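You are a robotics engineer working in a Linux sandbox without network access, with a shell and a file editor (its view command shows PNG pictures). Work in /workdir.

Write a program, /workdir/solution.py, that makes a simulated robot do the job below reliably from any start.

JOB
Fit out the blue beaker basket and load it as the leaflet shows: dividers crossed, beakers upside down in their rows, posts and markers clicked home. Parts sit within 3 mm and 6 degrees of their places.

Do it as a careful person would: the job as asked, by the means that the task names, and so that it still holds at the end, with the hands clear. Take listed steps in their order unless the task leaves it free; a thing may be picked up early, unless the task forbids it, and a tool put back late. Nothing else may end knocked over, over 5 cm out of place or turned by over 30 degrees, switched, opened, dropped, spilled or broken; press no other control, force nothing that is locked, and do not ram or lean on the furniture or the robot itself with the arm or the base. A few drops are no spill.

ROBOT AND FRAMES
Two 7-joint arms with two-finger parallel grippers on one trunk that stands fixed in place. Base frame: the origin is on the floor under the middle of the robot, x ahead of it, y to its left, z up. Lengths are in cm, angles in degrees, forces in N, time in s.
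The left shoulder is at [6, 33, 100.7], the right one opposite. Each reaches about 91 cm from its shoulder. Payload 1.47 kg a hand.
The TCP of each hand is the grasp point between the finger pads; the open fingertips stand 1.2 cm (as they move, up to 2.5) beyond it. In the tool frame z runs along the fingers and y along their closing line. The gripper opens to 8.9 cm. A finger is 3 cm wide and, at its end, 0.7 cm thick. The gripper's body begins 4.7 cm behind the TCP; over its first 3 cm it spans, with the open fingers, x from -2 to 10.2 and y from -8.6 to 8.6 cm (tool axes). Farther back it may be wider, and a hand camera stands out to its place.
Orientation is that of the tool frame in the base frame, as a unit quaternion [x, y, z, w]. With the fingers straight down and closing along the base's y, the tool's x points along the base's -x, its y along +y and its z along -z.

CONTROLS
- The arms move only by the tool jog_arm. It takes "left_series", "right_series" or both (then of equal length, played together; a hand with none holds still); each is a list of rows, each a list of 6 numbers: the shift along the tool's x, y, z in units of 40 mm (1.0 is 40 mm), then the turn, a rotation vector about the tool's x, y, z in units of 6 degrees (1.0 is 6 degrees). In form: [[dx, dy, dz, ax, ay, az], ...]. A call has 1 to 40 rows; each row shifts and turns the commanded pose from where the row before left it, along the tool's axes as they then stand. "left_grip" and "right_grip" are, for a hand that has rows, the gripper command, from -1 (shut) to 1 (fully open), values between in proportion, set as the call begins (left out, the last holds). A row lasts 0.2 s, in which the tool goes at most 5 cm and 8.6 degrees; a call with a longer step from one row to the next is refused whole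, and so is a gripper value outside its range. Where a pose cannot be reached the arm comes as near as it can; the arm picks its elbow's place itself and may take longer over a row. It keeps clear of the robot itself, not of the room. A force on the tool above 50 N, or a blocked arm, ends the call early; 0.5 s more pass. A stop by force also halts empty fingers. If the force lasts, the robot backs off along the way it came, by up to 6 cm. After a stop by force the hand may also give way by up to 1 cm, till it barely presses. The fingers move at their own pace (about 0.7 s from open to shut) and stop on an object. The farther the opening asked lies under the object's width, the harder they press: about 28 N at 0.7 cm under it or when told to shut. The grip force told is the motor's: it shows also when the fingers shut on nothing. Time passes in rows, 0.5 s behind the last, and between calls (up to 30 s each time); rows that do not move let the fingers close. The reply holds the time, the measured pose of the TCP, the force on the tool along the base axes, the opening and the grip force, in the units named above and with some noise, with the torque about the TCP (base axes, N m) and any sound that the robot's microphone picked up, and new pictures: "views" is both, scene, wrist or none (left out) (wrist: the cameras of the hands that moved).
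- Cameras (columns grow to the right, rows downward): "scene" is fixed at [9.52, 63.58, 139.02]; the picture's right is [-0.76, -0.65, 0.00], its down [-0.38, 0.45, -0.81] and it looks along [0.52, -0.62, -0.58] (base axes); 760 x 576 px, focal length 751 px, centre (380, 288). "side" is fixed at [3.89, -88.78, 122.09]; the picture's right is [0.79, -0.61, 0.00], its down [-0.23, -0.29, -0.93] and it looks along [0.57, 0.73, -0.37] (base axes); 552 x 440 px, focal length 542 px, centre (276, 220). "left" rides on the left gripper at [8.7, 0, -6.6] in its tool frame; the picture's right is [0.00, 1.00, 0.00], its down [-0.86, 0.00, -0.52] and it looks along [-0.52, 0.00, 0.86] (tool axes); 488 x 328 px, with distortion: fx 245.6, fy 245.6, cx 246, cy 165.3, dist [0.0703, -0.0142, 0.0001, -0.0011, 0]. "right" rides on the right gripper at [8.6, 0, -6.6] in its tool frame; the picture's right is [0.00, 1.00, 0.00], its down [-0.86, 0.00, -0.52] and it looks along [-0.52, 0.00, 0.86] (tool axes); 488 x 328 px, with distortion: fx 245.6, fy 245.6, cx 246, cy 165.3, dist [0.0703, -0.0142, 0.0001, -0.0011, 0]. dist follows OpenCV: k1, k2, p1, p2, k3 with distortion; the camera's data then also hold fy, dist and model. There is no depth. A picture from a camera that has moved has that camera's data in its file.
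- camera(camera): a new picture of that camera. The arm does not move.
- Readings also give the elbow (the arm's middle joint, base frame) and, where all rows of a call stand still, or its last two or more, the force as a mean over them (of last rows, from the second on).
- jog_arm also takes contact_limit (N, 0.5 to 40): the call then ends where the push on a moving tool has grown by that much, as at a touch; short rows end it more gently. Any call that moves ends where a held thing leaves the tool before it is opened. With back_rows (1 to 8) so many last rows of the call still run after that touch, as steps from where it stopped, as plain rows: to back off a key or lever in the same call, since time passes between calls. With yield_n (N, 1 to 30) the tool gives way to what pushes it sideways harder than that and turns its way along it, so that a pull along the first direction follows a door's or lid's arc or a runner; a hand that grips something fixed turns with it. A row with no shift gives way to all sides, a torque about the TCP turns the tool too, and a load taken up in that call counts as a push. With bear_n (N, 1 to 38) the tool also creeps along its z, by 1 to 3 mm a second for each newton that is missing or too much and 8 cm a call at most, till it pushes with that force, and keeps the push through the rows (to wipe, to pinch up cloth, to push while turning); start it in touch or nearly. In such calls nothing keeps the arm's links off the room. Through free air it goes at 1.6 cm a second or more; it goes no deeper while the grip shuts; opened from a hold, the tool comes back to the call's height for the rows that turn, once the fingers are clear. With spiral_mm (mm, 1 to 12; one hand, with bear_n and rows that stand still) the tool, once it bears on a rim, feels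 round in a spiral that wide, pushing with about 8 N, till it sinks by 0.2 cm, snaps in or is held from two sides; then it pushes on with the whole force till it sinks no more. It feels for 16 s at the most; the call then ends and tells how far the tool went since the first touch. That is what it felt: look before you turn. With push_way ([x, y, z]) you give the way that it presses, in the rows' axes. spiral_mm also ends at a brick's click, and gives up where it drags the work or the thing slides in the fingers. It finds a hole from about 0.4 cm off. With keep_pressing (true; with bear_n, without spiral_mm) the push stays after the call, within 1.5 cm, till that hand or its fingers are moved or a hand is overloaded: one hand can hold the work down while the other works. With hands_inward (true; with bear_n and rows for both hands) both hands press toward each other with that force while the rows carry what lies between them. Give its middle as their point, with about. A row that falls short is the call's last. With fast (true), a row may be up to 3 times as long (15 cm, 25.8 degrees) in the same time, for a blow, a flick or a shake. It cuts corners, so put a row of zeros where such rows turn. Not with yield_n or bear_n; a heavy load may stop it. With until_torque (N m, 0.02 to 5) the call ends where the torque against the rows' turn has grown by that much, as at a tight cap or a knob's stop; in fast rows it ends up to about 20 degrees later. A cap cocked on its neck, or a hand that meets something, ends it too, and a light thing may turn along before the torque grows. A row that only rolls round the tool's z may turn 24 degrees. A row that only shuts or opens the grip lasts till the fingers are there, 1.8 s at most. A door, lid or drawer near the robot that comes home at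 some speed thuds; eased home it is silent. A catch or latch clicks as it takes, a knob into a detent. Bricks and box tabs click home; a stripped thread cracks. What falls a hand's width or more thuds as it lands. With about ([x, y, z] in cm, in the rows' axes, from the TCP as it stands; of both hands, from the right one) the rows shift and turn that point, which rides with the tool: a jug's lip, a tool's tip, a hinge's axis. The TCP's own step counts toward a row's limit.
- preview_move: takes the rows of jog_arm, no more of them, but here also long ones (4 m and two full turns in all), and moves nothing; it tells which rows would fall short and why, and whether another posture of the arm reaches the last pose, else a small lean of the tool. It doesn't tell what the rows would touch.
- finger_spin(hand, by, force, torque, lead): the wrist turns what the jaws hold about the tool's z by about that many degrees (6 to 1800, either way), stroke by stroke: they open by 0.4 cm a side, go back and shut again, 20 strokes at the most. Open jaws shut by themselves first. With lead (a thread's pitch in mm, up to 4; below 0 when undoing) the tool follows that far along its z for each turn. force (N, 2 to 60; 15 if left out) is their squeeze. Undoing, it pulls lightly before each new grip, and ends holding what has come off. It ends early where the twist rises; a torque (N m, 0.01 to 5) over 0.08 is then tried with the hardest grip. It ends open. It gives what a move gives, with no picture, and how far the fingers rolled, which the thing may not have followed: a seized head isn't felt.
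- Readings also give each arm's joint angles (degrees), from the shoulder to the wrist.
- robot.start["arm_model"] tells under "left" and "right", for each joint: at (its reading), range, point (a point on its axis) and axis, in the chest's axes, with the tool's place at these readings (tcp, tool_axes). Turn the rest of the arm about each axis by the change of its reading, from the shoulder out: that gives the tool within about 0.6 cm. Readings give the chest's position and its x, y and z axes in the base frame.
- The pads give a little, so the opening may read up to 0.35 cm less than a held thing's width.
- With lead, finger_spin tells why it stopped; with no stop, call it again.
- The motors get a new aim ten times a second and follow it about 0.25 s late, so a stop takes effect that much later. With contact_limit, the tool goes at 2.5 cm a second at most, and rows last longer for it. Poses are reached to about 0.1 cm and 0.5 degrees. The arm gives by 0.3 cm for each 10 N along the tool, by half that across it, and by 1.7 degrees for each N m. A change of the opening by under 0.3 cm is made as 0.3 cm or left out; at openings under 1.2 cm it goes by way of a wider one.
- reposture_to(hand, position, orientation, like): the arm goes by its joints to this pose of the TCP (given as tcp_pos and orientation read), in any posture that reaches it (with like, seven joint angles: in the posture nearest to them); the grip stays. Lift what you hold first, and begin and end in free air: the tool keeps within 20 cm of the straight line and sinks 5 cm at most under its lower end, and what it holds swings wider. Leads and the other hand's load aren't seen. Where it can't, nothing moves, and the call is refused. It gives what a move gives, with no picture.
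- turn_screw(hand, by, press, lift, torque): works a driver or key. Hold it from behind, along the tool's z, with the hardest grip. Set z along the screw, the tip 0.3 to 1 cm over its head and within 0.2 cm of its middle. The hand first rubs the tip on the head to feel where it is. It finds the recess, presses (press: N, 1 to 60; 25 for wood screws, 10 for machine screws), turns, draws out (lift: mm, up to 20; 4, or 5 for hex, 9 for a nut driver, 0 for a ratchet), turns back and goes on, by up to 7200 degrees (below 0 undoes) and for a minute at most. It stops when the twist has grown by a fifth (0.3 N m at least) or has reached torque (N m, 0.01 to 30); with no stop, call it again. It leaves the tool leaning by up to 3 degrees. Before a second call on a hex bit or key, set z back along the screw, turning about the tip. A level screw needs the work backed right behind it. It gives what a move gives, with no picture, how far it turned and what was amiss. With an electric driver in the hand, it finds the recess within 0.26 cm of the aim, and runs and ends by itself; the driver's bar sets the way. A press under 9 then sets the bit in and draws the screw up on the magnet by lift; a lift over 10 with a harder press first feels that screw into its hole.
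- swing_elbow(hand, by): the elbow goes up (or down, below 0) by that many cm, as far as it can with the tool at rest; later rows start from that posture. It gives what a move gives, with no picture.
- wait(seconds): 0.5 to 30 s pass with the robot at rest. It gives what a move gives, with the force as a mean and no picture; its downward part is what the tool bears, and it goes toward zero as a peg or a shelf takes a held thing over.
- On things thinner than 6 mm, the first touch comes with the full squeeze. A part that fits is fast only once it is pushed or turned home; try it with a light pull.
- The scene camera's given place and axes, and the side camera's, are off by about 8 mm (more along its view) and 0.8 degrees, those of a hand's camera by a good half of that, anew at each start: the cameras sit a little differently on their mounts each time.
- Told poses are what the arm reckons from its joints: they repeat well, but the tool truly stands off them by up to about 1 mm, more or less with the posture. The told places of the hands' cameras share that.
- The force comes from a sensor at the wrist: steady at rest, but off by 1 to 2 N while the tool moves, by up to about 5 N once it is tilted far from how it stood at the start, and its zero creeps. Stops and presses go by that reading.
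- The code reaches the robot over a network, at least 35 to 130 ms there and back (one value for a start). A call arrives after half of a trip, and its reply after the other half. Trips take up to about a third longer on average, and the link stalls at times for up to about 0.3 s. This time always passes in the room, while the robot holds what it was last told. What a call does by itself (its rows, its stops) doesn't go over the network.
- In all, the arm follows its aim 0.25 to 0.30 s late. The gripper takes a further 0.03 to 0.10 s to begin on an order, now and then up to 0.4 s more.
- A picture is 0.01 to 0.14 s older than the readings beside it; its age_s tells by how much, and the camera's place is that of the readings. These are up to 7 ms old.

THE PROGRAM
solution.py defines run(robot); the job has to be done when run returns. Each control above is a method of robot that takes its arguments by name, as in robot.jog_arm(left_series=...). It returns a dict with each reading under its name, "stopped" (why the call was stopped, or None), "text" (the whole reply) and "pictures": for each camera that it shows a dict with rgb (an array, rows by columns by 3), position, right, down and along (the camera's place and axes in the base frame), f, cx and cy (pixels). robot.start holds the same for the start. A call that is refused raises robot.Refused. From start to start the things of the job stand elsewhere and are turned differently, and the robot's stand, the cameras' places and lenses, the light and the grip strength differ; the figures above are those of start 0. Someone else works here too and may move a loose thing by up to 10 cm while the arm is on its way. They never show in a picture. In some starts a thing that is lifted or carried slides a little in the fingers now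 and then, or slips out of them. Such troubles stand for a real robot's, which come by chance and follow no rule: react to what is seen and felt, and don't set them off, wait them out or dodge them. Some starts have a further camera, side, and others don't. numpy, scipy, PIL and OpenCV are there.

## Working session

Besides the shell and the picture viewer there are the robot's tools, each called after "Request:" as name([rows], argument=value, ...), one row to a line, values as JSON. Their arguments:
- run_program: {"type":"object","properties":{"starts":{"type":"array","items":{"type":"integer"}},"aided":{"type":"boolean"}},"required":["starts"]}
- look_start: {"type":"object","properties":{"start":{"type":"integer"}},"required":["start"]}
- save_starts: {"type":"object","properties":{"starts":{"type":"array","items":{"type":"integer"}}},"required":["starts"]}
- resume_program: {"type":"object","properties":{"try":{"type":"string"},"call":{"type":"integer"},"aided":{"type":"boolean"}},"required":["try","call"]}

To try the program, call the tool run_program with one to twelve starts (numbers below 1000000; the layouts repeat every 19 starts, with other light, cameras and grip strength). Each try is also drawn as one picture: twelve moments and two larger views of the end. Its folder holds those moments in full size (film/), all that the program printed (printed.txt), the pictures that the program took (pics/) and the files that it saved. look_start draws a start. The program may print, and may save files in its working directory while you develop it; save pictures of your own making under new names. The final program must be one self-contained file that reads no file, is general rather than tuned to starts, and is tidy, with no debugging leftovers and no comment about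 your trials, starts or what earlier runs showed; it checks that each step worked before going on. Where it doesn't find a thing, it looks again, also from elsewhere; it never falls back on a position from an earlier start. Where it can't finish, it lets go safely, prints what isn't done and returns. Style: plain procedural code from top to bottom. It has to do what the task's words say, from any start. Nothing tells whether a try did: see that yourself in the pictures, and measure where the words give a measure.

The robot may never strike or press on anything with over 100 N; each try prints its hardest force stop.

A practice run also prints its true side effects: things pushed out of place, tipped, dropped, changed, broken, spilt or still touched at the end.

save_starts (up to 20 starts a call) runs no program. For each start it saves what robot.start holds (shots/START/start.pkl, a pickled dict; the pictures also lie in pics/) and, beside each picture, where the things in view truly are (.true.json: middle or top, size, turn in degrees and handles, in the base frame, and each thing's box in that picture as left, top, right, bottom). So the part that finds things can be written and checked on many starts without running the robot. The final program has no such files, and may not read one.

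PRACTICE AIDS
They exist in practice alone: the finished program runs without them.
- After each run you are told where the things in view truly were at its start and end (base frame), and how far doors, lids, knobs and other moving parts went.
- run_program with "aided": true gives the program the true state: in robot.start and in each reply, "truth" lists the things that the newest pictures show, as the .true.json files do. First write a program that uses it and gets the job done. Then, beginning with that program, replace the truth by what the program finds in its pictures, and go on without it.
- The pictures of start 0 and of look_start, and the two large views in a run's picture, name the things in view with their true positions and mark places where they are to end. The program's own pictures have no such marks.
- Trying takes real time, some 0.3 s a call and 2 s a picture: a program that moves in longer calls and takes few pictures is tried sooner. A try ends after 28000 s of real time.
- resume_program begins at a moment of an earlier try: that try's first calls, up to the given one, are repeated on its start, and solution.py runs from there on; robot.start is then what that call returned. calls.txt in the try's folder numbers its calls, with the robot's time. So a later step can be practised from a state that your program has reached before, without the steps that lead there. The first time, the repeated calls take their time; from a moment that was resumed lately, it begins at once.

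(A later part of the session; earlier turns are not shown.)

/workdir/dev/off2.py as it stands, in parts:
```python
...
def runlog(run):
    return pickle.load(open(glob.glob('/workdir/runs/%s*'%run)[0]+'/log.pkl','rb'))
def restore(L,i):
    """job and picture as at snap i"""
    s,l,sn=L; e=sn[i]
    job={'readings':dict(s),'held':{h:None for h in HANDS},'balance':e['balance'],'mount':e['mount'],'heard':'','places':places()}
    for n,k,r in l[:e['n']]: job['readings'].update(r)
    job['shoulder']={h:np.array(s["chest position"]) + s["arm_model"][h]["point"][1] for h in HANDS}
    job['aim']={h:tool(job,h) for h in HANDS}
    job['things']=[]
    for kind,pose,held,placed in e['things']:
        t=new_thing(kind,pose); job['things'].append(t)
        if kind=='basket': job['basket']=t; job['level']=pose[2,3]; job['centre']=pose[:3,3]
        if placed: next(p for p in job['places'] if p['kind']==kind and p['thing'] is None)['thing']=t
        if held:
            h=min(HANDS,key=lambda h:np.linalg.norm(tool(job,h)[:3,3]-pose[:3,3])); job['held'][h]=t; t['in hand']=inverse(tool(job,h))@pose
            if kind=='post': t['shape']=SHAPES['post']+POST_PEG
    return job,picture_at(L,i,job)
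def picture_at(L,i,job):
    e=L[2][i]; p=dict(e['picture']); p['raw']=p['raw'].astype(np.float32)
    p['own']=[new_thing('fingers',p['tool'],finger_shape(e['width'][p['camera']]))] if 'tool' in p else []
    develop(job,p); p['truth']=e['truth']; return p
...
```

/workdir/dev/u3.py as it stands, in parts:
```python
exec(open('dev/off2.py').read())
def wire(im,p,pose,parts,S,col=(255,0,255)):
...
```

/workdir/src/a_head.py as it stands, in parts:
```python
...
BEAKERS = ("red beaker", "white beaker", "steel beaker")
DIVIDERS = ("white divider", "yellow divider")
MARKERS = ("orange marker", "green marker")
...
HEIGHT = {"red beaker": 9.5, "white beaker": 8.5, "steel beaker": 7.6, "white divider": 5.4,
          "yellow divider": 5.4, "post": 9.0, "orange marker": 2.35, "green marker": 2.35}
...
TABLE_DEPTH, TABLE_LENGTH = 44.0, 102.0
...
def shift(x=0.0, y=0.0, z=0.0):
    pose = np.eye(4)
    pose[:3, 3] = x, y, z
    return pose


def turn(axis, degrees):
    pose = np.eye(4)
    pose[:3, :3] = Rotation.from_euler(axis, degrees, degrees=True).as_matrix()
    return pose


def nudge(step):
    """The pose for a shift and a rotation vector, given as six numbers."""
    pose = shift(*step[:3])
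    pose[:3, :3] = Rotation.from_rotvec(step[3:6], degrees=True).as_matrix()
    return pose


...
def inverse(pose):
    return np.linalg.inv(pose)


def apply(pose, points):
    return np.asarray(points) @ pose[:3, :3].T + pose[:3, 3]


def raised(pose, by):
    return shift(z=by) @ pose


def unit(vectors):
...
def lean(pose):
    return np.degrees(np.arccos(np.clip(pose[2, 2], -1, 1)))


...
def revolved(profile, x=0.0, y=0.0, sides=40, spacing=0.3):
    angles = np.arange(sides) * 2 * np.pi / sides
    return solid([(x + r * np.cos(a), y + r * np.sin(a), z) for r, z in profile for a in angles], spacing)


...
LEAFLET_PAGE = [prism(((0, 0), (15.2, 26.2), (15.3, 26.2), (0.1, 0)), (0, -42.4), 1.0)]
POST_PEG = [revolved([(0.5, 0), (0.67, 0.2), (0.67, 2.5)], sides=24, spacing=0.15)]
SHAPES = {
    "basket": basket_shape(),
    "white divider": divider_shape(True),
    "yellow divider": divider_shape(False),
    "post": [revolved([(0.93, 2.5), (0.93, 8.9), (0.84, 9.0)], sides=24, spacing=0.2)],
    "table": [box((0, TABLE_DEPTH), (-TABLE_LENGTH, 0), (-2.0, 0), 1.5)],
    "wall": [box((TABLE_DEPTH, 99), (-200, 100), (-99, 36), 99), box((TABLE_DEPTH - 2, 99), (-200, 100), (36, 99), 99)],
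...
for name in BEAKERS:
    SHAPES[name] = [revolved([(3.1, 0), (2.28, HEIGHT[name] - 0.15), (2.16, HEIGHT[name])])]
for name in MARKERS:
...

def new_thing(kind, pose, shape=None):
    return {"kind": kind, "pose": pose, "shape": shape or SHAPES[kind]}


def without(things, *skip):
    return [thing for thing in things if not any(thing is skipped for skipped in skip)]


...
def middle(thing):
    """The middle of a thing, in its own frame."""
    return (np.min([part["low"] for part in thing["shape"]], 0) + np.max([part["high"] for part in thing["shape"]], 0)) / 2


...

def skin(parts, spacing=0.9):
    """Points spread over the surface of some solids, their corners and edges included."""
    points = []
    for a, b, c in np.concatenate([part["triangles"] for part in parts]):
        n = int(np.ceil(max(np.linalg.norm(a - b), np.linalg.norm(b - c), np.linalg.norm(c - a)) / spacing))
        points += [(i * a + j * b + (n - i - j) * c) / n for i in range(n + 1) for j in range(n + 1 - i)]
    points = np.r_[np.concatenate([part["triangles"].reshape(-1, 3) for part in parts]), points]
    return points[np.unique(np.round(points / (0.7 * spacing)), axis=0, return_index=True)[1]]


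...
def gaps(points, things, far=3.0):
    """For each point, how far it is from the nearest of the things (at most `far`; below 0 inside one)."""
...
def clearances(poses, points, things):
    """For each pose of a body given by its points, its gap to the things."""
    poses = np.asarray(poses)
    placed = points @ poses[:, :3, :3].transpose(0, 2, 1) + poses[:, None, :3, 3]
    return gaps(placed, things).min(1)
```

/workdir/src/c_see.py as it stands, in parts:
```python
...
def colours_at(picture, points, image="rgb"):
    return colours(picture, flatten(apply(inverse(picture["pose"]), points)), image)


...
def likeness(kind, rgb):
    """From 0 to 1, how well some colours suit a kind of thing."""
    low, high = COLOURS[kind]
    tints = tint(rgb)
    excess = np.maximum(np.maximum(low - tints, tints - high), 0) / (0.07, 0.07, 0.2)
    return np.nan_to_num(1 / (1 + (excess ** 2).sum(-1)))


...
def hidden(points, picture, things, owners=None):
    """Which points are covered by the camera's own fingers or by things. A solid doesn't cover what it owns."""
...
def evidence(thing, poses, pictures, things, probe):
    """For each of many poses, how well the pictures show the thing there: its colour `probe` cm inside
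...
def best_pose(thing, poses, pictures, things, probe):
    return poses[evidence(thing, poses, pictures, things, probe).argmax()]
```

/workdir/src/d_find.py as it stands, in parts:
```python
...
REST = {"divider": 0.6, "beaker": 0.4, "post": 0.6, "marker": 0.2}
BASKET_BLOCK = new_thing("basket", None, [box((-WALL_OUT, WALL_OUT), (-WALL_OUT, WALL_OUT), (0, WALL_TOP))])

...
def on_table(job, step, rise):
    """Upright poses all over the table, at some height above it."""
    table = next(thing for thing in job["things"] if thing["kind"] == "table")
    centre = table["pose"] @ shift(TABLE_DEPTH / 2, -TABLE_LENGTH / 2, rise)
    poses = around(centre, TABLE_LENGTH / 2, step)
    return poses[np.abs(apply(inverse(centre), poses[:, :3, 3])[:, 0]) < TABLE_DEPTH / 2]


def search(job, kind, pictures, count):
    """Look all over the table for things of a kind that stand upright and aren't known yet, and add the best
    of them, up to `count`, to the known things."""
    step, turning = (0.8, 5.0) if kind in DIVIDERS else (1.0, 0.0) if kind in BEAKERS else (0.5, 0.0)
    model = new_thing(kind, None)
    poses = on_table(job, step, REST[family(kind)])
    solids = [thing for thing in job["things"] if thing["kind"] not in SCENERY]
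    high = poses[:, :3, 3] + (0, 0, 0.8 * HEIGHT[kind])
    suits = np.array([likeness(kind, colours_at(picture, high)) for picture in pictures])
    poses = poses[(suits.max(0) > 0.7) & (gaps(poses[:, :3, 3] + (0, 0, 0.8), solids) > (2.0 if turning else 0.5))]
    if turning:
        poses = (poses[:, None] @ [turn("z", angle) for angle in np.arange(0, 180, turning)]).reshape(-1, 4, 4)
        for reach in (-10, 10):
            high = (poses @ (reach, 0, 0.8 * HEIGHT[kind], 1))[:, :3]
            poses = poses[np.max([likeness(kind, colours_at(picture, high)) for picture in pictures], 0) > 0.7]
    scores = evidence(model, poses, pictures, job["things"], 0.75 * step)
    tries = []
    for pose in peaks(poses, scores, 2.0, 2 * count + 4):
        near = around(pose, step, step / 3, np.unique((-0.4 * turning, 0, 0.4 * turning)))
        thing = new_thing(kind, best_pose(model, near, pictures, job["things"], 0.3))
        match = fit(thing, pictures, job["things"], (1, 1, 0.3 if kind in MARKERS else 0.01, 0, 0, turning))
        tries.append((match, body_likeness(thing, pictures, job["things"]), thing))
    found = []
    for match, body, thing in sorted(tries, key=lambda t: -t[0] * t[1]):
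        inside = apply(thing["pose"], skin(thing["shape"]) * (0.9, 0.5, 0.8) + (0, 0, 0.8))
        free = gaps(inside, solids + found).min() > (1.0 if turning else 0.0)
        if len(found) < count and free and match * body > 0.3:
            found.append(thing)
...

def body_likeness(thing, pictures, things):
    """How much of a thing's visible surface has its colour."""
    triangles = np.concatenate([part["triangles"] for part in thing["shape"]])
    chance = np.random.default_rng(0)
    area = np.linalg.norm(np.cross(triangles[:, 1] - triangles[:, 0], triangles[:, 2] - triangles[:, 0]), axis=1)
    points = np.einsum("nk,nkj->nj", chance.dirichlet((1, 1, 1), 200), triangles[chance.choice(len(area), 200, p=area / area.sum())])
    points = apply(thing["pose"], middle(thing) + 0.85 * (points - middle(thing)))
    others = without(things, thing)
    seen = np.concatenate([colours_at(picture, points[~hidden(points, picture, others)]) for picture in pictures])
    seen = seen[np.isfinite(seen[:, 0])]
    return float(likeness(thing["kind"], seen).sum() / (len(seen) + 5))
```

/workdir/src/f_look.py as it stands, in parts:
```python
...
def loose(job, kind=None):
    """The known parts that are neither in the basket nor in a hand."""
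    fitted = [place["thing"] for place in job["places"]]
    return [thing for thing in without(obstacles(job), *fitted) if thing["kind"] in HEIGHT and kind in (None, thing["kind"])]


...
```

```bash
cd /workdir && python - <<'EOF'
p='src/a_head.py'; s=open(p).read()
s=s.replace("revolved([(3.1, 0), (2.28, HEIGHT[name] - 0.15), (2.16, HEIGHT[name])])","revolved([(3.12, 0), (2.305, HEIGHT[name] - 0.15), (2.18, HEIGHT[name])])")
s=s.replace('''def skin(parts, spacing=0.9):''','''def body_points(thing, count):
    """Some points just under a thing's surface, in its own frame."""
    triangles = np.concatenate([part["triangles"] for part in thing["shape"]])
    chance = np.random.default_rng(0)
    area = np.linalg.norm(np.cross(triangles[:, 1] - triangles[:, 0], triangles[:, 2] - triangles[:, 0]), axis=1)
    chosen = triangles[chance.choice(len(area), count, p=area / area.sum())]
    points = np.einsum("nk,nkj->nj", chance.dirichlet((1, 1, 1), count), chosen)
    return middle(thing) + 0.85 * (points - middle(thing))


def skin(parts, spacing=0.9):''')
s=s.replace('''def nudge(step):
    """The pose for a shift and a rotation vector, given as six numbers."""
    pose = shift(*step[:3])
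    pose[:3, :3] = Rotation.from_rotvec(step[3:6], degrees=True).as_matrix()
    return pose
''','''def nudge(steps):
    """The pose for a shift and a rotation vector, given as six numbers; or many such poses."""
    steps = np.asarray(steps, float)
    poses = np.tile(np.eye(4), steps.shape[:-1] + (1, 1))
    poses[..., :3, :3] = Rotation.from_rotvec(steps[..., 3:], degrees=True).as_matrix()
    poses[..., :3, 3] = steps[..., :3]
    return poses
''')
s=s.replace('''def apply(pose, points):
    return np.asarray(points) @ pose[:3, :3].T + pose[:3, 3]
''','''def apply(pose, points):
    return np.asarray(points) @ pose[:3, :3].T + pose[:3, 3]


def apply_each(poses, points):
    poses = np.asarray(poses)
    return points @ poses[:, :3, :3].transpose(0, 2, 1) + poses[:, None, :3, 3]
''')
s=s.replace('''    poses = np.asarray(poses)
    placed = points @ poses[:, :3, :3].transpose(0, 2, 1) + poses[:, None, :3, 3]
    return gaps(placed, things).min(1)''','''    return gaps(apply_each(poses, points), things).min(1)''')
s=s.replace('''POST_PEG = [revolved([(0.5, 0), (0.67, 0.2), (0.67, 2.5)], sides=24, spacing=0.15)]
''','')
s=s.replace('''    "post": [revolved([(0.93, 2.5), (0.93, 8.9), (0.84, 9.0)], sides=24, spacing=0.2)],
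''','''    "post": [revolved([(0.93, 2.5), (0.93, 8.9), (0.84, 9.0)], sides=24, spacing=0.2),
             revolved([(0.5, 0), (0.67, 0.2), (0.67, 2.5)], sides=24, spacing=0.2)],
''')
s=s.replace('''def new_thing(kind, pose, shape=None):''','''def standing_shape(kind):
    """What shows of a part that stands in its holder or place: of a post, only the shaft."""
    return SHAPES[kind][:1]


def new_thing(kind, pose, shape=None):''')
open(p,'w').write(s)
p='src/d_find.py'; s=open(p).read()
i=s.index('def body_likeness')
s=s[:i]+'''def body_likeness(thing, pictures, things):
    """How much of a thing's visible surface has its colour."""
    points = apply(thing["pose"], body_points(thing, 200))
    others = without(things, thing)
    seen = np.concatenate([colours_at(picture, points[~hidden(points, picture, others)]) for picture in pictures])
    seen = seen[np.isfinite(seen[:, 0])]
    return float(likeness(thing["kind"], seen).sum() / (len(seen) + 5))


def colour_volume(job, kind, pictures):
    """A grid of points over the table, and for each how well the pictures that show it agree on the kind's colour;
    below 0 where the space is taken."""
    axes = np.arange(-1.5, TABLE_DEPTH + 2, VOXEL), np.arange(-TABLE_LENGTH - 1.5, 2, VOXEL), np.arange(-0.9, 13, VOXEL)
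    grid = apply(job["table"]["pose"], np.stack(np.meshgrid(*axes, indexing="ij"), -1))
    points = grid.reshape(-1, 3)
    suits = np.array([likeness(kind, colours_at(picture, points)) for picture in pictures])
    likely = np.flatnonzero((suits > 0.6).sum(0) > 1)
    shown = np.array([(row[likely] > 0) & ~hidden(points[likely], picture, job["things"]) for row, picture in zip(suits, pictures)])
    votes = np.zeros(len(points))
    votes[likely] = (((suits[:, likely] * shown).sum(0) + 0.3) / (shown.sum(0) + 1)) ** 2
    votes[gaps(points, job["things"], 0.1) < -0.35] = -1
    return grid, votes.reshape(grid.shape[:-1])


def jostle(poses, centre, count, distance, angle, chance):
    """Some poses, and for each several more that are shifted and turned a little about the thing's middle."""
    steps = nudge(chance.normal(size=(count * len(poses), 6)) * np.r_[[distance] * 3, angle])
    return np.r_[poses, np.repeat(poses, count, 0) @ shift(*centre) @ steps @ shift(*-centre)]


def best_of_each_spot(poses, centre, scores, each, count):
    """The best poses, but only a few of those that put the thing's middle at about the same spot."""
    order = np.argsort(-scores)
    spots = np.unique(np.round(apply_each(poses[order], centre[None])[:, 0] / 2.5), axis=0, return_inverse=True)[1].ravel()
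    by_spot = np.argsort(spots, kind="stable")
    rank = np.empty(len(spots), int)
    rank[by_spot] = np.arange(len(spots)) - np.searchsorted(spots[by_spot], spots[by_spot])
    return poses[order[rank < each][:count]]


def search_fallen(job, kind, pictures):
    """Look for a part that may lie anywhere and in any way: first where its colour fills enough space, then where its
    outline shows. Gives the best candidates, each with a mark."""
    model, chance = new_thing(kind, None), np.random.default_rng(len(job["heard"]))
    body, centre = body_points(model, 40), middle(model)
    angles = np.array((12.0, 3.0, 3.0) if kind in DIVIDERS else (9.0, 9.0, 0.0))
    grid, votes = colour_volume(job, kind, pictures)
    to_grid = np.diag([1 / VOXEL] * 3 + [1]) @ shift(*-apply(inverse(job["table"]["pose"]), grid[0, 0, 0])) @ inverse(job["table"]["pose"])

    def filling(poses):
        cells = np.clip(np.round(apply_each(to_grid @ poses, body)).astype(int), 0, np.array(votes.shape) - 1)
        return votes[cells[..., 0], cells[..., 1], cells[..., 2]].mean(1)

    weights = np.maximum(votes, 1e-3).ravel() ** 3
    poses = np.tile(np.eye(4), (60000, 1, 1))
    poses[:, :3, :3] = Rotation.random(len(poses), chance).as_matrix()
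    poses[:, :3, 3] = (chance.choice(grid.reshape(-1, 3), len(poses), p=weights / weights.sum())
                       - np.einsum("nij,nj->ni", poses[:, :3, :3], chance.choice(body, len(poses))))
    for size in (2.0, 1.3, 0.8):
        poses = jostle(best_of_each_spot(poses, centre, filling(poses), 30, 3000), centre, 10, 0.5 * size, angles * size, chance)
    poses = best_of_each_spot(poses, centre, filling(poses), 80, 4000)
    for probe, each, count in ((0.6, 12, 150), (0.45, 8, 80), (0.3, 6, 50), (0.25, 4, 0)):
        scores = evidence(model, poses, pictures, job["things"], probe) * np.clip(filling(poses) + 0.3, 0, 0.8)
        poses = best_of_each_spot(poses, centre, scores, each, count or 8)
        poses = jostle(poses, centre, 12, 0.7 * probe, angles * probe * 1.5, chance) if count else poses
    tries = []
    for pose, flip in itertools.product(poses, (np.eye(4), upside_down(kind))):
        thing = new_thing(kind, pose @ flip)
        match = fit(thing, pictures, job["things"], np.r_[1, 1, 1, angles], (6, 4, 3, 2, 2), thing["pose"] @ shift(*centre))
        if gaps(apply(thing["pose"], body), job["things"]).min() > -0.5:
            tries.append((match * body_likeness(thing, pictures, job["things"]), thing))
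    return sorted(tries, key=lambda pair: -pair[0])


def upside_down(kind):
    return shift(z=HEIGHT[kind]) @ turn("x", 180)
'''
s=s.replace('BASKET_BLOCK =','VOXEL = 0.6\nBASKET_BLOCK =',1)
s=s.replace('''    table = next(thing for thing in job["things"] if thing["kind"] == "table")
    centre = table["pose"] @''','''    centre = job["table"]["pose"] @''')
s=s.replace("model = new_thing(kind, None)\n    poses = on_table","model = new_thing(kind, None, standing_shape(kind))\n    poses = on_table")
s=s.replace('''thing = new_thing(kind, best_pose(model, near, pictures, job["things"], 0.3))''','''thing = {**model, "pose": best_pose(model, near, pictures, job["things"], 0.3)}''')
open(p,'w').write(s)
p='dev/off2.py'; s=open(p).read()
s=s.replace("t=new_thing(kind,pose); job","t=new_thing(kind,pose,standing_shape(kind) if kind=='post' and not held and lean(pose)<8 else None); job")
s=s.replace("            if kind=='post': t['shape']=SHAPES['post']+POST_PEG\n","")
s=s.replace("        if placed:","        if kind=='table': job['table']=t\n        if placed:")
open(p,'w').write(s)
EOF
cat > dev/u4.py <<'EOF'
exec(open('dev/off2.py').read())
def stats(t,truth):
    k={'post':'stacking post'}.get(t['kind'],t['kind']); m=apply(t['pose'],(0,0,HEIGHT[t['kind']]/2))
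    c=[x for x in truth if x['name']==k]
    if not c: return ''
    x=min(c,key=lambda x:np.linalg.norm(m-x['centre'])); return 'err %s lean %.0f/%s'%(m-x['centre'],lean(t['pose']),x['tilt'])
if __name__=='__main__':
  for run,kind,idx in (('008_start30','white divider',range(15,24)),('008_start37','yellow divider',range(21,30)),('008_start35','post',range(-13,-4))):
    L=runlog(run); job,_=restore(L,idx[0]); pics=[picture_at(L,i,job) for i in idx]; truth=sum([p['truth'] or [] for p in pics],[])
    job['things']=without(job['things'],*loose(job))
    t=time.time()
    for k in BEAKERS+('post',)+DIVIDERS[::-1]+MARKERS:
        n=sum(p['kind']==k and p['thing'] is None for p in job['places'])
        if n and k!=kind: search(job,k,pics,n)
    print(run,len(job['things']),'%.0fs'%(time.time()-t)); t=time.time()
    T=search_fallen(job,kind,pics); print('%.0fs'%(time.time()-t))
    for m,th in T[:5]: print('  %.2f'%m,th['pose'][:3,3],stats(th,truth))
EOF
python dev/u4.py
```

```text
008_start30 21 6s
5s
  0.50 [ 72.19 -28.11  86.21] err [18.79 11.08  8.17] lean 89/50
  0.50 [ 72.22 -22.82  86.27] err [18.82 10.98  8.13] lean 91/50
  0.50 [ 72.47 -27.15  86.38] err [19.13 12.04  8.05] lean 95/50
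  0.49 [ 72.54 -27.19  86.34] err [19.19 12.01  8.04] lean 94/50
  0.49 [ 74.05 -23.    85.72] err [20.64 10.8   7.64] lean 90/50
008_start37 22 6s
3s
  0.91 [ 33.28 -40.38  74.82] err [-0.02  0.02  0.18] lean 55/56
  0.91 [ 33.28 -40.38  74.82] err [-0.02  0.02  0.18] lean 55/56
  0.91 [ 33.28 -40.38  74.82] err [-0.02  0.02  0.18] lean 55/56
  0.91 [ 33.28 -40.38  74.82] err [-0.02  0.02  0.18] lean 55/56
  0.91 [ 33.28 -40.38  74.82] err [-0.02  0.02  0.18] lean 55/56
008_start35 21 1s
5s
  0.38 [45.71 35.8  73.07] err [-3.79 70.77 -0.81] lean 77/90
  0.37 [54.42 33.9  74.86] err [-3.61 70.93 -0.95] lean 102/90
  0.36 [46.89 35.62 73.23] err [-2.57 70.71 -0.72] lean 78/90
  0.35 [46.88 35.69 73.14] err [-2.6  70.73 -0.75] lean 77/90
  0.35 [46.98 35.86 72.99] err [-2.57 70.73 -0.75] lean 75/90
```

```bash
cd /workdir && ls -la . src dev && wc -l src/*.py && cat src/a_head.py
```

```text
.:
total 60
drwxr-xr-x  9 agent agent  4096 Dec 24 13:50 .
drwxr-xr-x 22 root  root   4096 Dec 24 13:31 ..
drwxr-xr-x  2 agent agent  4096 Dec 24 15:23 dev
drwxr-xr-x  2 agent agent  4096 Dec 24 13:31 pics
drwxr-xr-x 23 agent agent  4096 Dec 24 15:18 runs
drwxr-xr-x 21 agent agent  4096 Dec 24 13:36 shots
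-rw-r--r--  1 agent agent 22085 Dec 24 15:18 solution.py
drwxr-xr-x  2 agent agent  4096 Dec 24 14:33 src
drwxr-xr-x  3 agent agent  4096 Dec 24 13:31 start0
drwxr-xr-x  2 agent agent  4096 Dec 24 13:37 v

dev:
total 5308
drwxr-xr-x 2 agent agent    4096 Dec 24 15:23 .
drwxr-xr-x 9 agent agent    4096 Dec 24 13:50 ..
-rw-r--r-- 1 agent agent     260 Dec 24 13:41 cal003.pkl
-rw-r--r-- 1 agent agent    2920 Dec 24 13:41 cal1.py
-rw-r--r-- 1 agent agent    1230 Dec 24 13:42 cal2.py
-rw-r--r-- 1 agent agent     746 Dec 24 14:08 cal2_start1.pkl
-rw-r--r-- 1 agent agent     746 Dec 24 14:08 cal2_start10.pkl
-rw-r--r-- 1 agent agent     746 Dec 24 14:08 cal2_start11.pkl
-rw-r--r-- 1 agent agent     746 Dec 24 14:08 cal2_start12.pkl
-rw-r--r-- 1 agent agent     746 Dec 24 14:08 cal2_start13.pkl
-rw-r--r-- 1 agent agent     746 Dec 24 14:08 cal2_start16.pkl
-rw-r--r-- 1 agent agent     746 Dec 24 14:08 cal2_start17.pkl
-rw-r--r-- 1 agent agent     746 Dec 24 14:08 cal2_start18.pkl
-rw-r--r-- 1 agent agent     746 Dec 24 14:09 cal2_start5.pkl
-rw-r--r-- 1 agent agent     746 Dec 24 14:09 cal2_start6.pkl
-rw-r--r-- 1 agent agent     746 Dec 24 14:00 cal_start1.pkl
-rw-r--r-- 1 agent agent     746 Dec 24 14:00 cal_start10.pkl
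-rw-r--r-- 1 agent agent     746 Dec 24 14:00 cal_start11.pkl
-rw-r--r-- 1 agent agent     746 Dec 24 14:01 cal_start12.pkl
-rw-r--r-- 1 agent agent     746 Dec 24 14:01 cal_start13.pkl
-rw-r--r-- 1 agent agent     746 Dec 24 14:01 cal_start16.pkl
-rw-r--r-- 1 agent agent     746 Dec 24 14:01 cal_start17.pkl
-rw-r--r-- 1 agent agent     746 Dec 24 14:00 cal_start18.pkl
-rw-r--r-- 1 agent agent     746 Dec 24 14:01 cal_start5.pkl
-rw-r--r-- 1 agent agent     746 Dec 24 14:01 cal_start6.pkl
-rw-r--r-- 1 agent agent 3381936 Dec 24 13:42 cams003.pkl
-rw-r--r-- 1 agent agent     829 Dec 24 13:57 col1.py
-rw-r--r-- 1 agent agent    1698 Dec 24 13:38 e1.py
-rw-r--r-- 1 agent agent    4126 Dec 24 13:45 e2.py
-rw-r--r-- 1 agent agent    1563 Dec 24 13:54 e3.py
-rw-r--r-- 1 agent agent    1894 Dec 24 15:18 e4.py
-rw-r--r-- 1 agent agent    1877 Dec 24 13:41 geo.py
-rw-r--r-- 1 agent agent     533 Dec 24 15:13 lg.py
-rw-r--r-- 1 agent agent    2405 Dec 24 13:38 lib0.py
-rw-r--r-- 1 agent agent    1210 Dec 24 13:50 meas.py
-rwxr-xr-x 1 agent agent     190 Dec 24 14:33 mk.sh
-rw-r--r-- 1 agent agent     511 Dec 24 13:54 ml.py
-rw-r--r-- 1 agent agent     833 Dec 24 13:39 mont.py
-rw-r--r-- 1 agent agent    2454 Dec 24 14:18 off.py
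-rw-r--r-- 1 agent agent    1506 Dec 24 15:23 off2.py
-rw-r--r-- 1 agent agent    2493 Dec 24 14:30 p1.py
-rw-r--r-- 1 agent agent    1186 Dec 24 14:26 p2.py
-rw-r--r-- 1 agent agent    5561 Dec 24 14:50 rec.py
-rw-r--r-- 1 agent agent     666 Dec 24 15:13 sn.py
-rw-r--r-- 1 agent agent     760 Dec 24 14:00 t1.py
-rw-r--r-- 1 agent agent    1514 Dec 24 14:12 t10.py
-rw-r--r-- 1 agent agent     706 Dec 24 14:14 t11.py
-rw-r--r-- 1 agent agent     969 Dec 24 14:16 t12.py
-rw-r--r-- 1 agent agent     221 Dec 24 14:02 t2.py
-rw-r--r-- 1 agent agent    1908 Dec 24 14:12 t3.py
-rw-r--r-- 1 agent agent    1431 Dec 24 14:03 t4.py
-rw-r--r-- 1 agent agent    2189 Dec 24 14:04 t5.py
-rw-r--r-- 1 agent agent     962 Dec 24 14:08 t6.py
-rw-r--r-- 1 agent agent     224 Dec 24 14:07 t7.py
-rw-r--r-- 1 agent agent    1436 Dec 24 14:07 t8.py
-rw-r--r-- 1 agent agent    1565 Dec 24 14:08 t9.py
-rw-r--r-- 1 agent agent  167665 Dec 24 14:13 things_start1.pkl
-rw-r--r-- 1 agent agent  187562 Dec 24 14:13 things_start10.pkl
-rw-r--r-- 1 agent agent  170690 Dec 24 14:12 things_start11.pkl
-rw-r--r-- 1 agent agent  178202 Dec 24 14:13 things_start12.pkl
-rw-r--r-- 1 agent agent  180446 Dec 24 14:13 things_start13.pkl
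-rw-r--r-- 1 agent agent  185342 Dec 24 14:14 things_start16.pkl
-rw-r--r-- 1 agent agent  181154 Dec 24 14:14 things_start17.pkl
-rw-r--r-- 1 agent agent  174062 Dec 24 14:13 things_start18.pkl
-rw-r--r-- 1 agent agent  184262 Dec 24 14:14 things_start5.pkl
-rw-r--r-- 1 agent agent  171698 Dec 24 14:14 things_start6.pkl
-rwxr-xr-x 1 agent agent     286 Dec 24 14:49 tr.sh
-rw-r--r-- 1 agent agent     622 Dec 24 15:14 u1.py
-rw-r--r-- 1 agent agent    1522 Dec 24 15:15 u2.py
-rw-r--r-- 1 agent agent    1106 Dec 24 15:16 u3.py
-rw-r--r-- 1 agent agent    1119 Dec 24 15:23 u4.py

src:
total 88
drwxr-xr-x 2 agent agent  4096 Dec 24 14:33 .
drwxr-xr-x 9 agent agent  4096 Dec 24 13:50 ..
-rw-r--r-- 1 agent agent 11387 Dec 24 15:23 a_head.py
-rw-r--r-- 1 agent agent  9696 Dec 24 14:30 b_move.py
-rw-r--r-- 1 agent agent 13100 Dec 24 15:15 c_see.py
-rw-r--r-- 1 agent agent 11330 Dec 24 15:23 d_find.py
-rw-r--r-- 1 agent agent  4976 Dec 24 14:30 e_plan.py
-rw-r--r-- 1 agent agent  6160 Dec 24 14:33 f_look.py
-rw-r--r-- 1 agent agent  8260 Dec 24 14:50 g_work.py
  273 src/a_head.py
  217 src/b_move.py
  250 src/c_see.py
  192 src/d_find.py
   75 src/e_plan.py
  130 src/f_look.py
  190 src/g_work.py
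 1327 total
"""Fit out the blue beaker basket and load it as its leaflet shows.

Every thing is modelled as a few convex solids. The same solids serve to find a thing (their outline is
fitted to the edges in the hand cameras' pictures) and to keep the hands clear of it. Lengths are in cm,
angles in degrees, and a pose is a 4 x 4 matrix in the robot's base frame.
"""
import functools
import itertools

import cv2
import numpy as np
from scipy.optimize import least_squares
from scipy.spatial import ConvexHull
from scipy.spatial.transform import Rotation

HANDS = ("left", "right")
BEAKERS = ("red beaker", "white beaker", "steel beaker")
DIVIDERS = ("white divider", "yellow divider")
MARKERS = ("orange marker", "green marker")

# The basket's frame: origin on the table under the middle of the floor grid, studs toward -x.
FLOOR, WALL_TOP, WALL_IN, WALL_OUT = 0.5, 4.52, 12.13, 12.49
GROOVE, CELL, SOCKET, POST_FOOT = 4.0, 8.05, 13.15, 2.0
STUD_X, STUD_Y, TAB_TOP, STUD_TOP = -13.95, 7.0, 3.0, 4.07

HEIGHT = {"red beaker": 9.5, "white beaker": 8.5, "steel beaker": 7.6, "white divider": 5.4,
          "yellow divider": 5.4, "post": 9.0, "orange marker": 2.35, "green marker": 2.35}
TALLEST = 11.5
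GRID_BARS = 24
TABLE_DEPTH, TABLE_LENGTH = 44.0, 102.0

# The arm: from the TCP to the wrist's cross link, that link, and from there to the shoulder when stretched.
HAND_LENGTH, WRIST_LINK, STRETCH = 24.7, 7.6, 64.8
FULL_OPEN = 8.9


# ---------------------------------------------------------------- poses

def shift(x=0.0, y=0.0, z=0.0):
    pose = np.eye(4)
    pose[:3, 3] = x, y, z
    return pose


def turn(axis, degrees):
    pose = np.eye(4)
    pose[:3, :3] = Rotation.from_euler(axis, degrees, degrees=True).as_matrix()
    return pose


def nudge(steps):
    """The pose for a shift and a rotation vector, given as six numbers; or many such poses."""
    steps = np.asarray(steps, float)
    poses = np.tile(np.eye(4), steps.shape[:-1] + (1, 1))
    poses[..., :3, :3] = Rotation.from_rotvec(steps[..., 3:], degrees=True).as_matrix()
    poses[..., :3, 3] = steps[..., :3]
    return poses


def as_step(pose):
    return np.r_[pose[:3, 3], Rotation.from_matrix(pose[:3, :3]).as_rotvec(degrees=True)]


def inverse(pose):
    return np.linalg.inv(pose)


def apply(pose, points):
    return np.asarray(points) @ pose[:3, :3].T + pose[:3, 3]


def apply_each(poses, points):
    poses = np.asarray(poses)
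    return points @ poses[:, :3, :3].transpose(0, 2, 1) + poses[:, None, :3, 3]


def raised(pose, by):
    return shift(z=by) @ pose


def unit(vectors):
    return vectors / (np.linalg.norm(vectors, axis=-1, keepdims=True) + 1e-12)


def heading(pose):
    """The turn of a pose about the vertical, told by its y axis."""
    return np.degrees(np.arctan2(-pose[0, 1], pose[1, 1]))


def lean(pose):
    return np.degrees(np.arccos(np.clip(pose[2, 2], -1, 1)))


def pointing(yaw, pitch):
    """Fingers down, closing along y; pitched so that the tips lead and the camera trails; then yawed."""
    return turn("z", yaw) @ turn("y", 180 - pitch)


# ---------------------------------------------------------------- shapes

def solid(corners, spacing=0.4):
    """A convex solid: its face planes, and samples along its edges with the normals of the two faces."""
    corners = np.asarray(corners, float)
    hull = ConvexHull(corners)
    samples = []
    for face, (triangle, neighbours) in enumerate(zip(hull.simplices, hull.neighbors)):
        for k, other in enumerate(neighbours):
            first, second = hull.equations[face, :3], hull.equations[other, :3]
            if other > face and first @ second < 0.99999:
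                a, b = corners[np.delete(triangle, k)]
                length = np.linalg.norm(b - a)
                count = max(1, round(np.linalg.norm((b - a) / spacing)))
                samples += [(a + (i + 0.5) / count * (b - a), (b - a) / length, first, second) for i in range(count)]
    return {"planes": np.unique(hull.equations.round(5), axis=0), "edges": np.array(samples),
            "triangles": corners[hull.simplices], "low": corners.min(0), "high": corners.max(0)}


def box(xs, ys, zs, spacing=0.4):
    return solid(list(itertools.product(xs, ys, zs)), spacing)


def revolved(profile, x=0.0, y=0.0, sides=40, spacing=0.3):
    angles = np.arange(sides) * 2 * np.pi / sides
    return solid([(x + r * np.cos(a), y + r * np.sin(a), z) for r, z in profile for a in angles], spacing)


def basket_shape():
    parts = []
    for bar in np.arange(-11, 12, 2):
        across, along = (bar - 0.3, bar + 0.3), (-12, 12)
        parts += [box(across, along, (0.08, FLOOR), 2 / 3), box(along, across, (0.08, FLOOR), 2 / 3)]
    for side in (-1, 1):
        across, along = (side * WALL_IN, side * WALL_OUT), (-WALL_OUT, WALL_OUT)
        parts += [box(across, along, (0.1, WALL_TOP)), box(along, across, (0.1, WALL_TOP)),
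                  box((-14.97, -WALL_OUT), (side * STUD_Y - 1.1, side * STUD_Y + 1.1), (2.35, TAB_TOP), 0.3),
                  revolved([(0.35, TAB_TOP), (0.35, STUD_TOP)], STUD_X, side * STUD_Y, 8)]
        parts += [revolved([(1.2, 0.1), (1.2, WALL_TOP)], side * SOCKET, y, 24)
                  for y in (-SOCKET, SOCKET)]
    return parts


def divider_shape(slots_up):
    outline = [(12.03, 0), (12.03, 5.0), (11.63, 5.4)]
    return [solid([(side * x, y, z if slots_up else 5.4 - z) for x, z in outline
                   for side in (-1, 1) for y in (-0.15, 0.15)], np.array([0.6, 1.0, 0.15]))]


def prism(section, ys, spacing):
    return solid([(x, y, z) for x, z in section for y in ys], spacing)


# The table's origin is its front left corner, the leaflet's the lower left corner of its page.
LEAFLET_PAGE = [prism(((0, 0), (15.2, 26.2), (15.3, 26.2), (0.1, 0)), (0, -42.4), 1.0)]
SHAPES = {
    "basket": basket_shape(),
    "white divider": divider_shape(True),
    "yellow divider": divider_shape(False),
    "post": [revolved([(0.93, 2.5), (0.93, 8.9), (0.84, 9.0)], sides=24, spacing=0.2),
             revolved([(0.5, 0), (0.67, 0.2), (0.67, 2.5)], sides=24, spacing=0.2)],
    "table": [box((0, TABLE_DEPTH), (-TABLE_LENGTH, 0), (-2.0, 0), 1.5)],
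    "wall": [box((TABLE_DEPTH, 99), (-200, 100), (-99, 36), 99), box((TABLE_DEPTH - 2, 99), (-200, 100), (36, 99), 99)],
    "leaflet": [prism(((0, 0), (15.2, 26.2), (16.0, 26.2), (0.8, 0)), (0, -42.4), 1.0),
                prism(((16.5, 0), (15.2, 26.2), (18.5, 26.2), (18.5, 0)), (0, -42.4), 1.0)],
}
for name in BEAKERS:
    SHAPES[name] = [revolved([(3.12, 0), (2.305, HEIGHT[name] - 0.15), (2.18, HEIGHT[name])])]
for name in MARKERS:
    SHAPES[name] = [revolved([(0.88, 0), (0.97, 0.12), (0.98, 2.15), (0.8, 2.35)], sides=24, spacing=0.15)]


def standing_shape(kind):
    """What shows of a part that stands in its holder or place: of a post, only the shaft."""
    return SHAPES[kind][:1]


def new_thing(kind, pose, shape=None):
    return {"kind": kind, "pose": pose, "shape": shape or SHAPES[kind]}


def without(things, *skip):
    return [thing for thing in things if not any(thing is skipped for skipped in skip)]


def family(kind):
    return kind.split()[-1]


def middle(thing):
    """The middle of a thing, in its own frame."""
    return (np.min([part["low"] for part in thing["shape"]], 0) + np.max([part["high"] for part in thing["shape"]], 0)) / 2


def fingertips(width):
    """How far the fingertips stand beyond the TCP: the fingers swing forward as they close."""
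    return 1.2 + np.sqrt(5.5 ** 2 - (width / 2 - 0.9) ** 2) - 4.2


def finger_shape(width):
    tip, pad = fingertips(width), width / 2
    parts = []
    for side in (-1, 1):
        blade = [(1.25, 0, 0), (1.25, 0.7, 0), (1.5, 0, 0.3), (1.5, 0.7, 0.3), (1.5, 0, 4.0), (1.5, 1.1, 4.0)]
        knuckle = [(1.5, 0.2, 4.0), (1.5, 1.6, 3.9), (1.2, 3.1, 5.5), (1.2, 3.2, 6.7), (1.5, 0.5, 5.5)]
        link = [(0.8, 3.2, 5.6), (0.8, 4.15, 7.6), (0.8, 4.0, 9.5), (0.8, 0.8, 7.0)]
        parts += [solid([(k * x, side * (pad + y), tip - z) for x, y, z in corners for k in (-1, 1)])
                  for corners in (blade, knuckle, link)]
    return parts


def palm_shape():
    """The gripper's body, the box on its back, the camera with its bracket, and the wrist."""
    body = [(k * x, side * y, z) for x, y, z in ((2.0, 3.5, -4.7), (3.4, 5.3, -9.0), (3.8, 4.2, -15.0))
            for k in (-1, 1) for side in (-1, 1)]
    mount = shift(8.7, 0, -6.6) @ turn("y", -31)
    camera = apply(mount, list(itertools.product((-1.5, 1.5), (-1.6, 1.6), (-2.2, 0.9))))
    bracket = [(x, y, z + k) for x, z in ((3.0, -11.5), (9.0, -7.8)) for y in (-0.6, 0.6) for k in (-0.6, 0.6)]
    return [solid(body), box((-6.3, -3.0), (-2.2, 2.2), (-12.5, -7.0)), solid(camera), solid(bracket),
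            revolved([(4.6, -15.0), (4.6, -30.0)], sides=12)]


def body_points(thing, count):
    """Some points just under a thing's surface, in its own frame."""
    triangles = np.concatenate([part["triangles"] for part in thing["shape"]])
    chance = np.random.default_rng(0)
    area = np.linalg.norm(np.cross(triangles[:, 1] - triangles[:, 0], triangles[:, 2] - triangles[:, 0]), axis=1)
    chosen = triangles[chance.choice(len(area), count, p=area / area.sum())]
    points = np.einsum("nk,nkj->nj", chance.dirichlet((1, 1, 1), count), chosen)
    return middle(thing) + 0.85 * (points - middle(thing))


def skin(parts, spacing=0.9):
    """Points spread over the surface of some solids, their corners and edges included."""
    points = []
    for a, b, c in np.concatenate([part["triangles"] for part in parts]):
        n = int(np.ceil(max(np.linalg.norm(a - b), np.linalg.norm(b - c), np.linalg.norm(c - a)) / spacing))
        points += [(i * a + j * b + (n - i - j) * c) / n for i in range(n + 1) for j in range(n + 1 - i)]
    points = np.r_[np.concatenate([part["triangles"].reshape(-1, 3) for part in parts]), points]
    return points[np.unique(np.round(points / (0.7 * spacing)), axis=0, return_index=True)[1]]


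PALM = palm_shape()
PALM_SKIN = np.r_[skin(PALM[:4], 1.1), skin(PALM[4:], 2.0)]


@functools.cache
def hand_skin(width):
    return np.r_[skin(finger_shape(width), 0.7), PALM_SKIN]


def gaps(points, things, far=3.0):
    """For each point, how far it is from the nearest of the things (at most `far`; below 0 inside one)."""
    flat = points.reshape(-1, 3)
    gap = np.full(len(flat), far)
    for thing in things:
        parts = thing["shape"]
        low = np.min([part["low"] for part in parts], 0) - far
        high = np.max([part["high"] for part in parts], 0) + far
        corners = apply(thing["pose"], list(itertools.product(*zip(low, high))))
        near = np.flatnonzero(flat[:, 2] < corners[:, 2].max())
        near = near[((flat[near, :2] > corners[:, :2].min(0)) & (flat[near, :2] < corners[:, :2].max(0))).all(1)]
        local = apply(inverse(thing["pose"]), flat[near])
        for part in parts:
            close = np.flatnonzero(((local > part["low"] - far) & (local < part["high"] + far)).all(1))
            if len(close):
                distance = (local[close] @ part["planes"][:, :3].T + part["planes"][:, 3]).max(1)
                gap[near[close]] = np.minimum(gap[near[close]], distance)
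    return gap.reshape(points.shape[:-1])


def clearances(poses, points, things):
    """For each pose of a body given by its points, its gap to the things."""
    return gaps(apply_each(poses, points), things).min(1)
```

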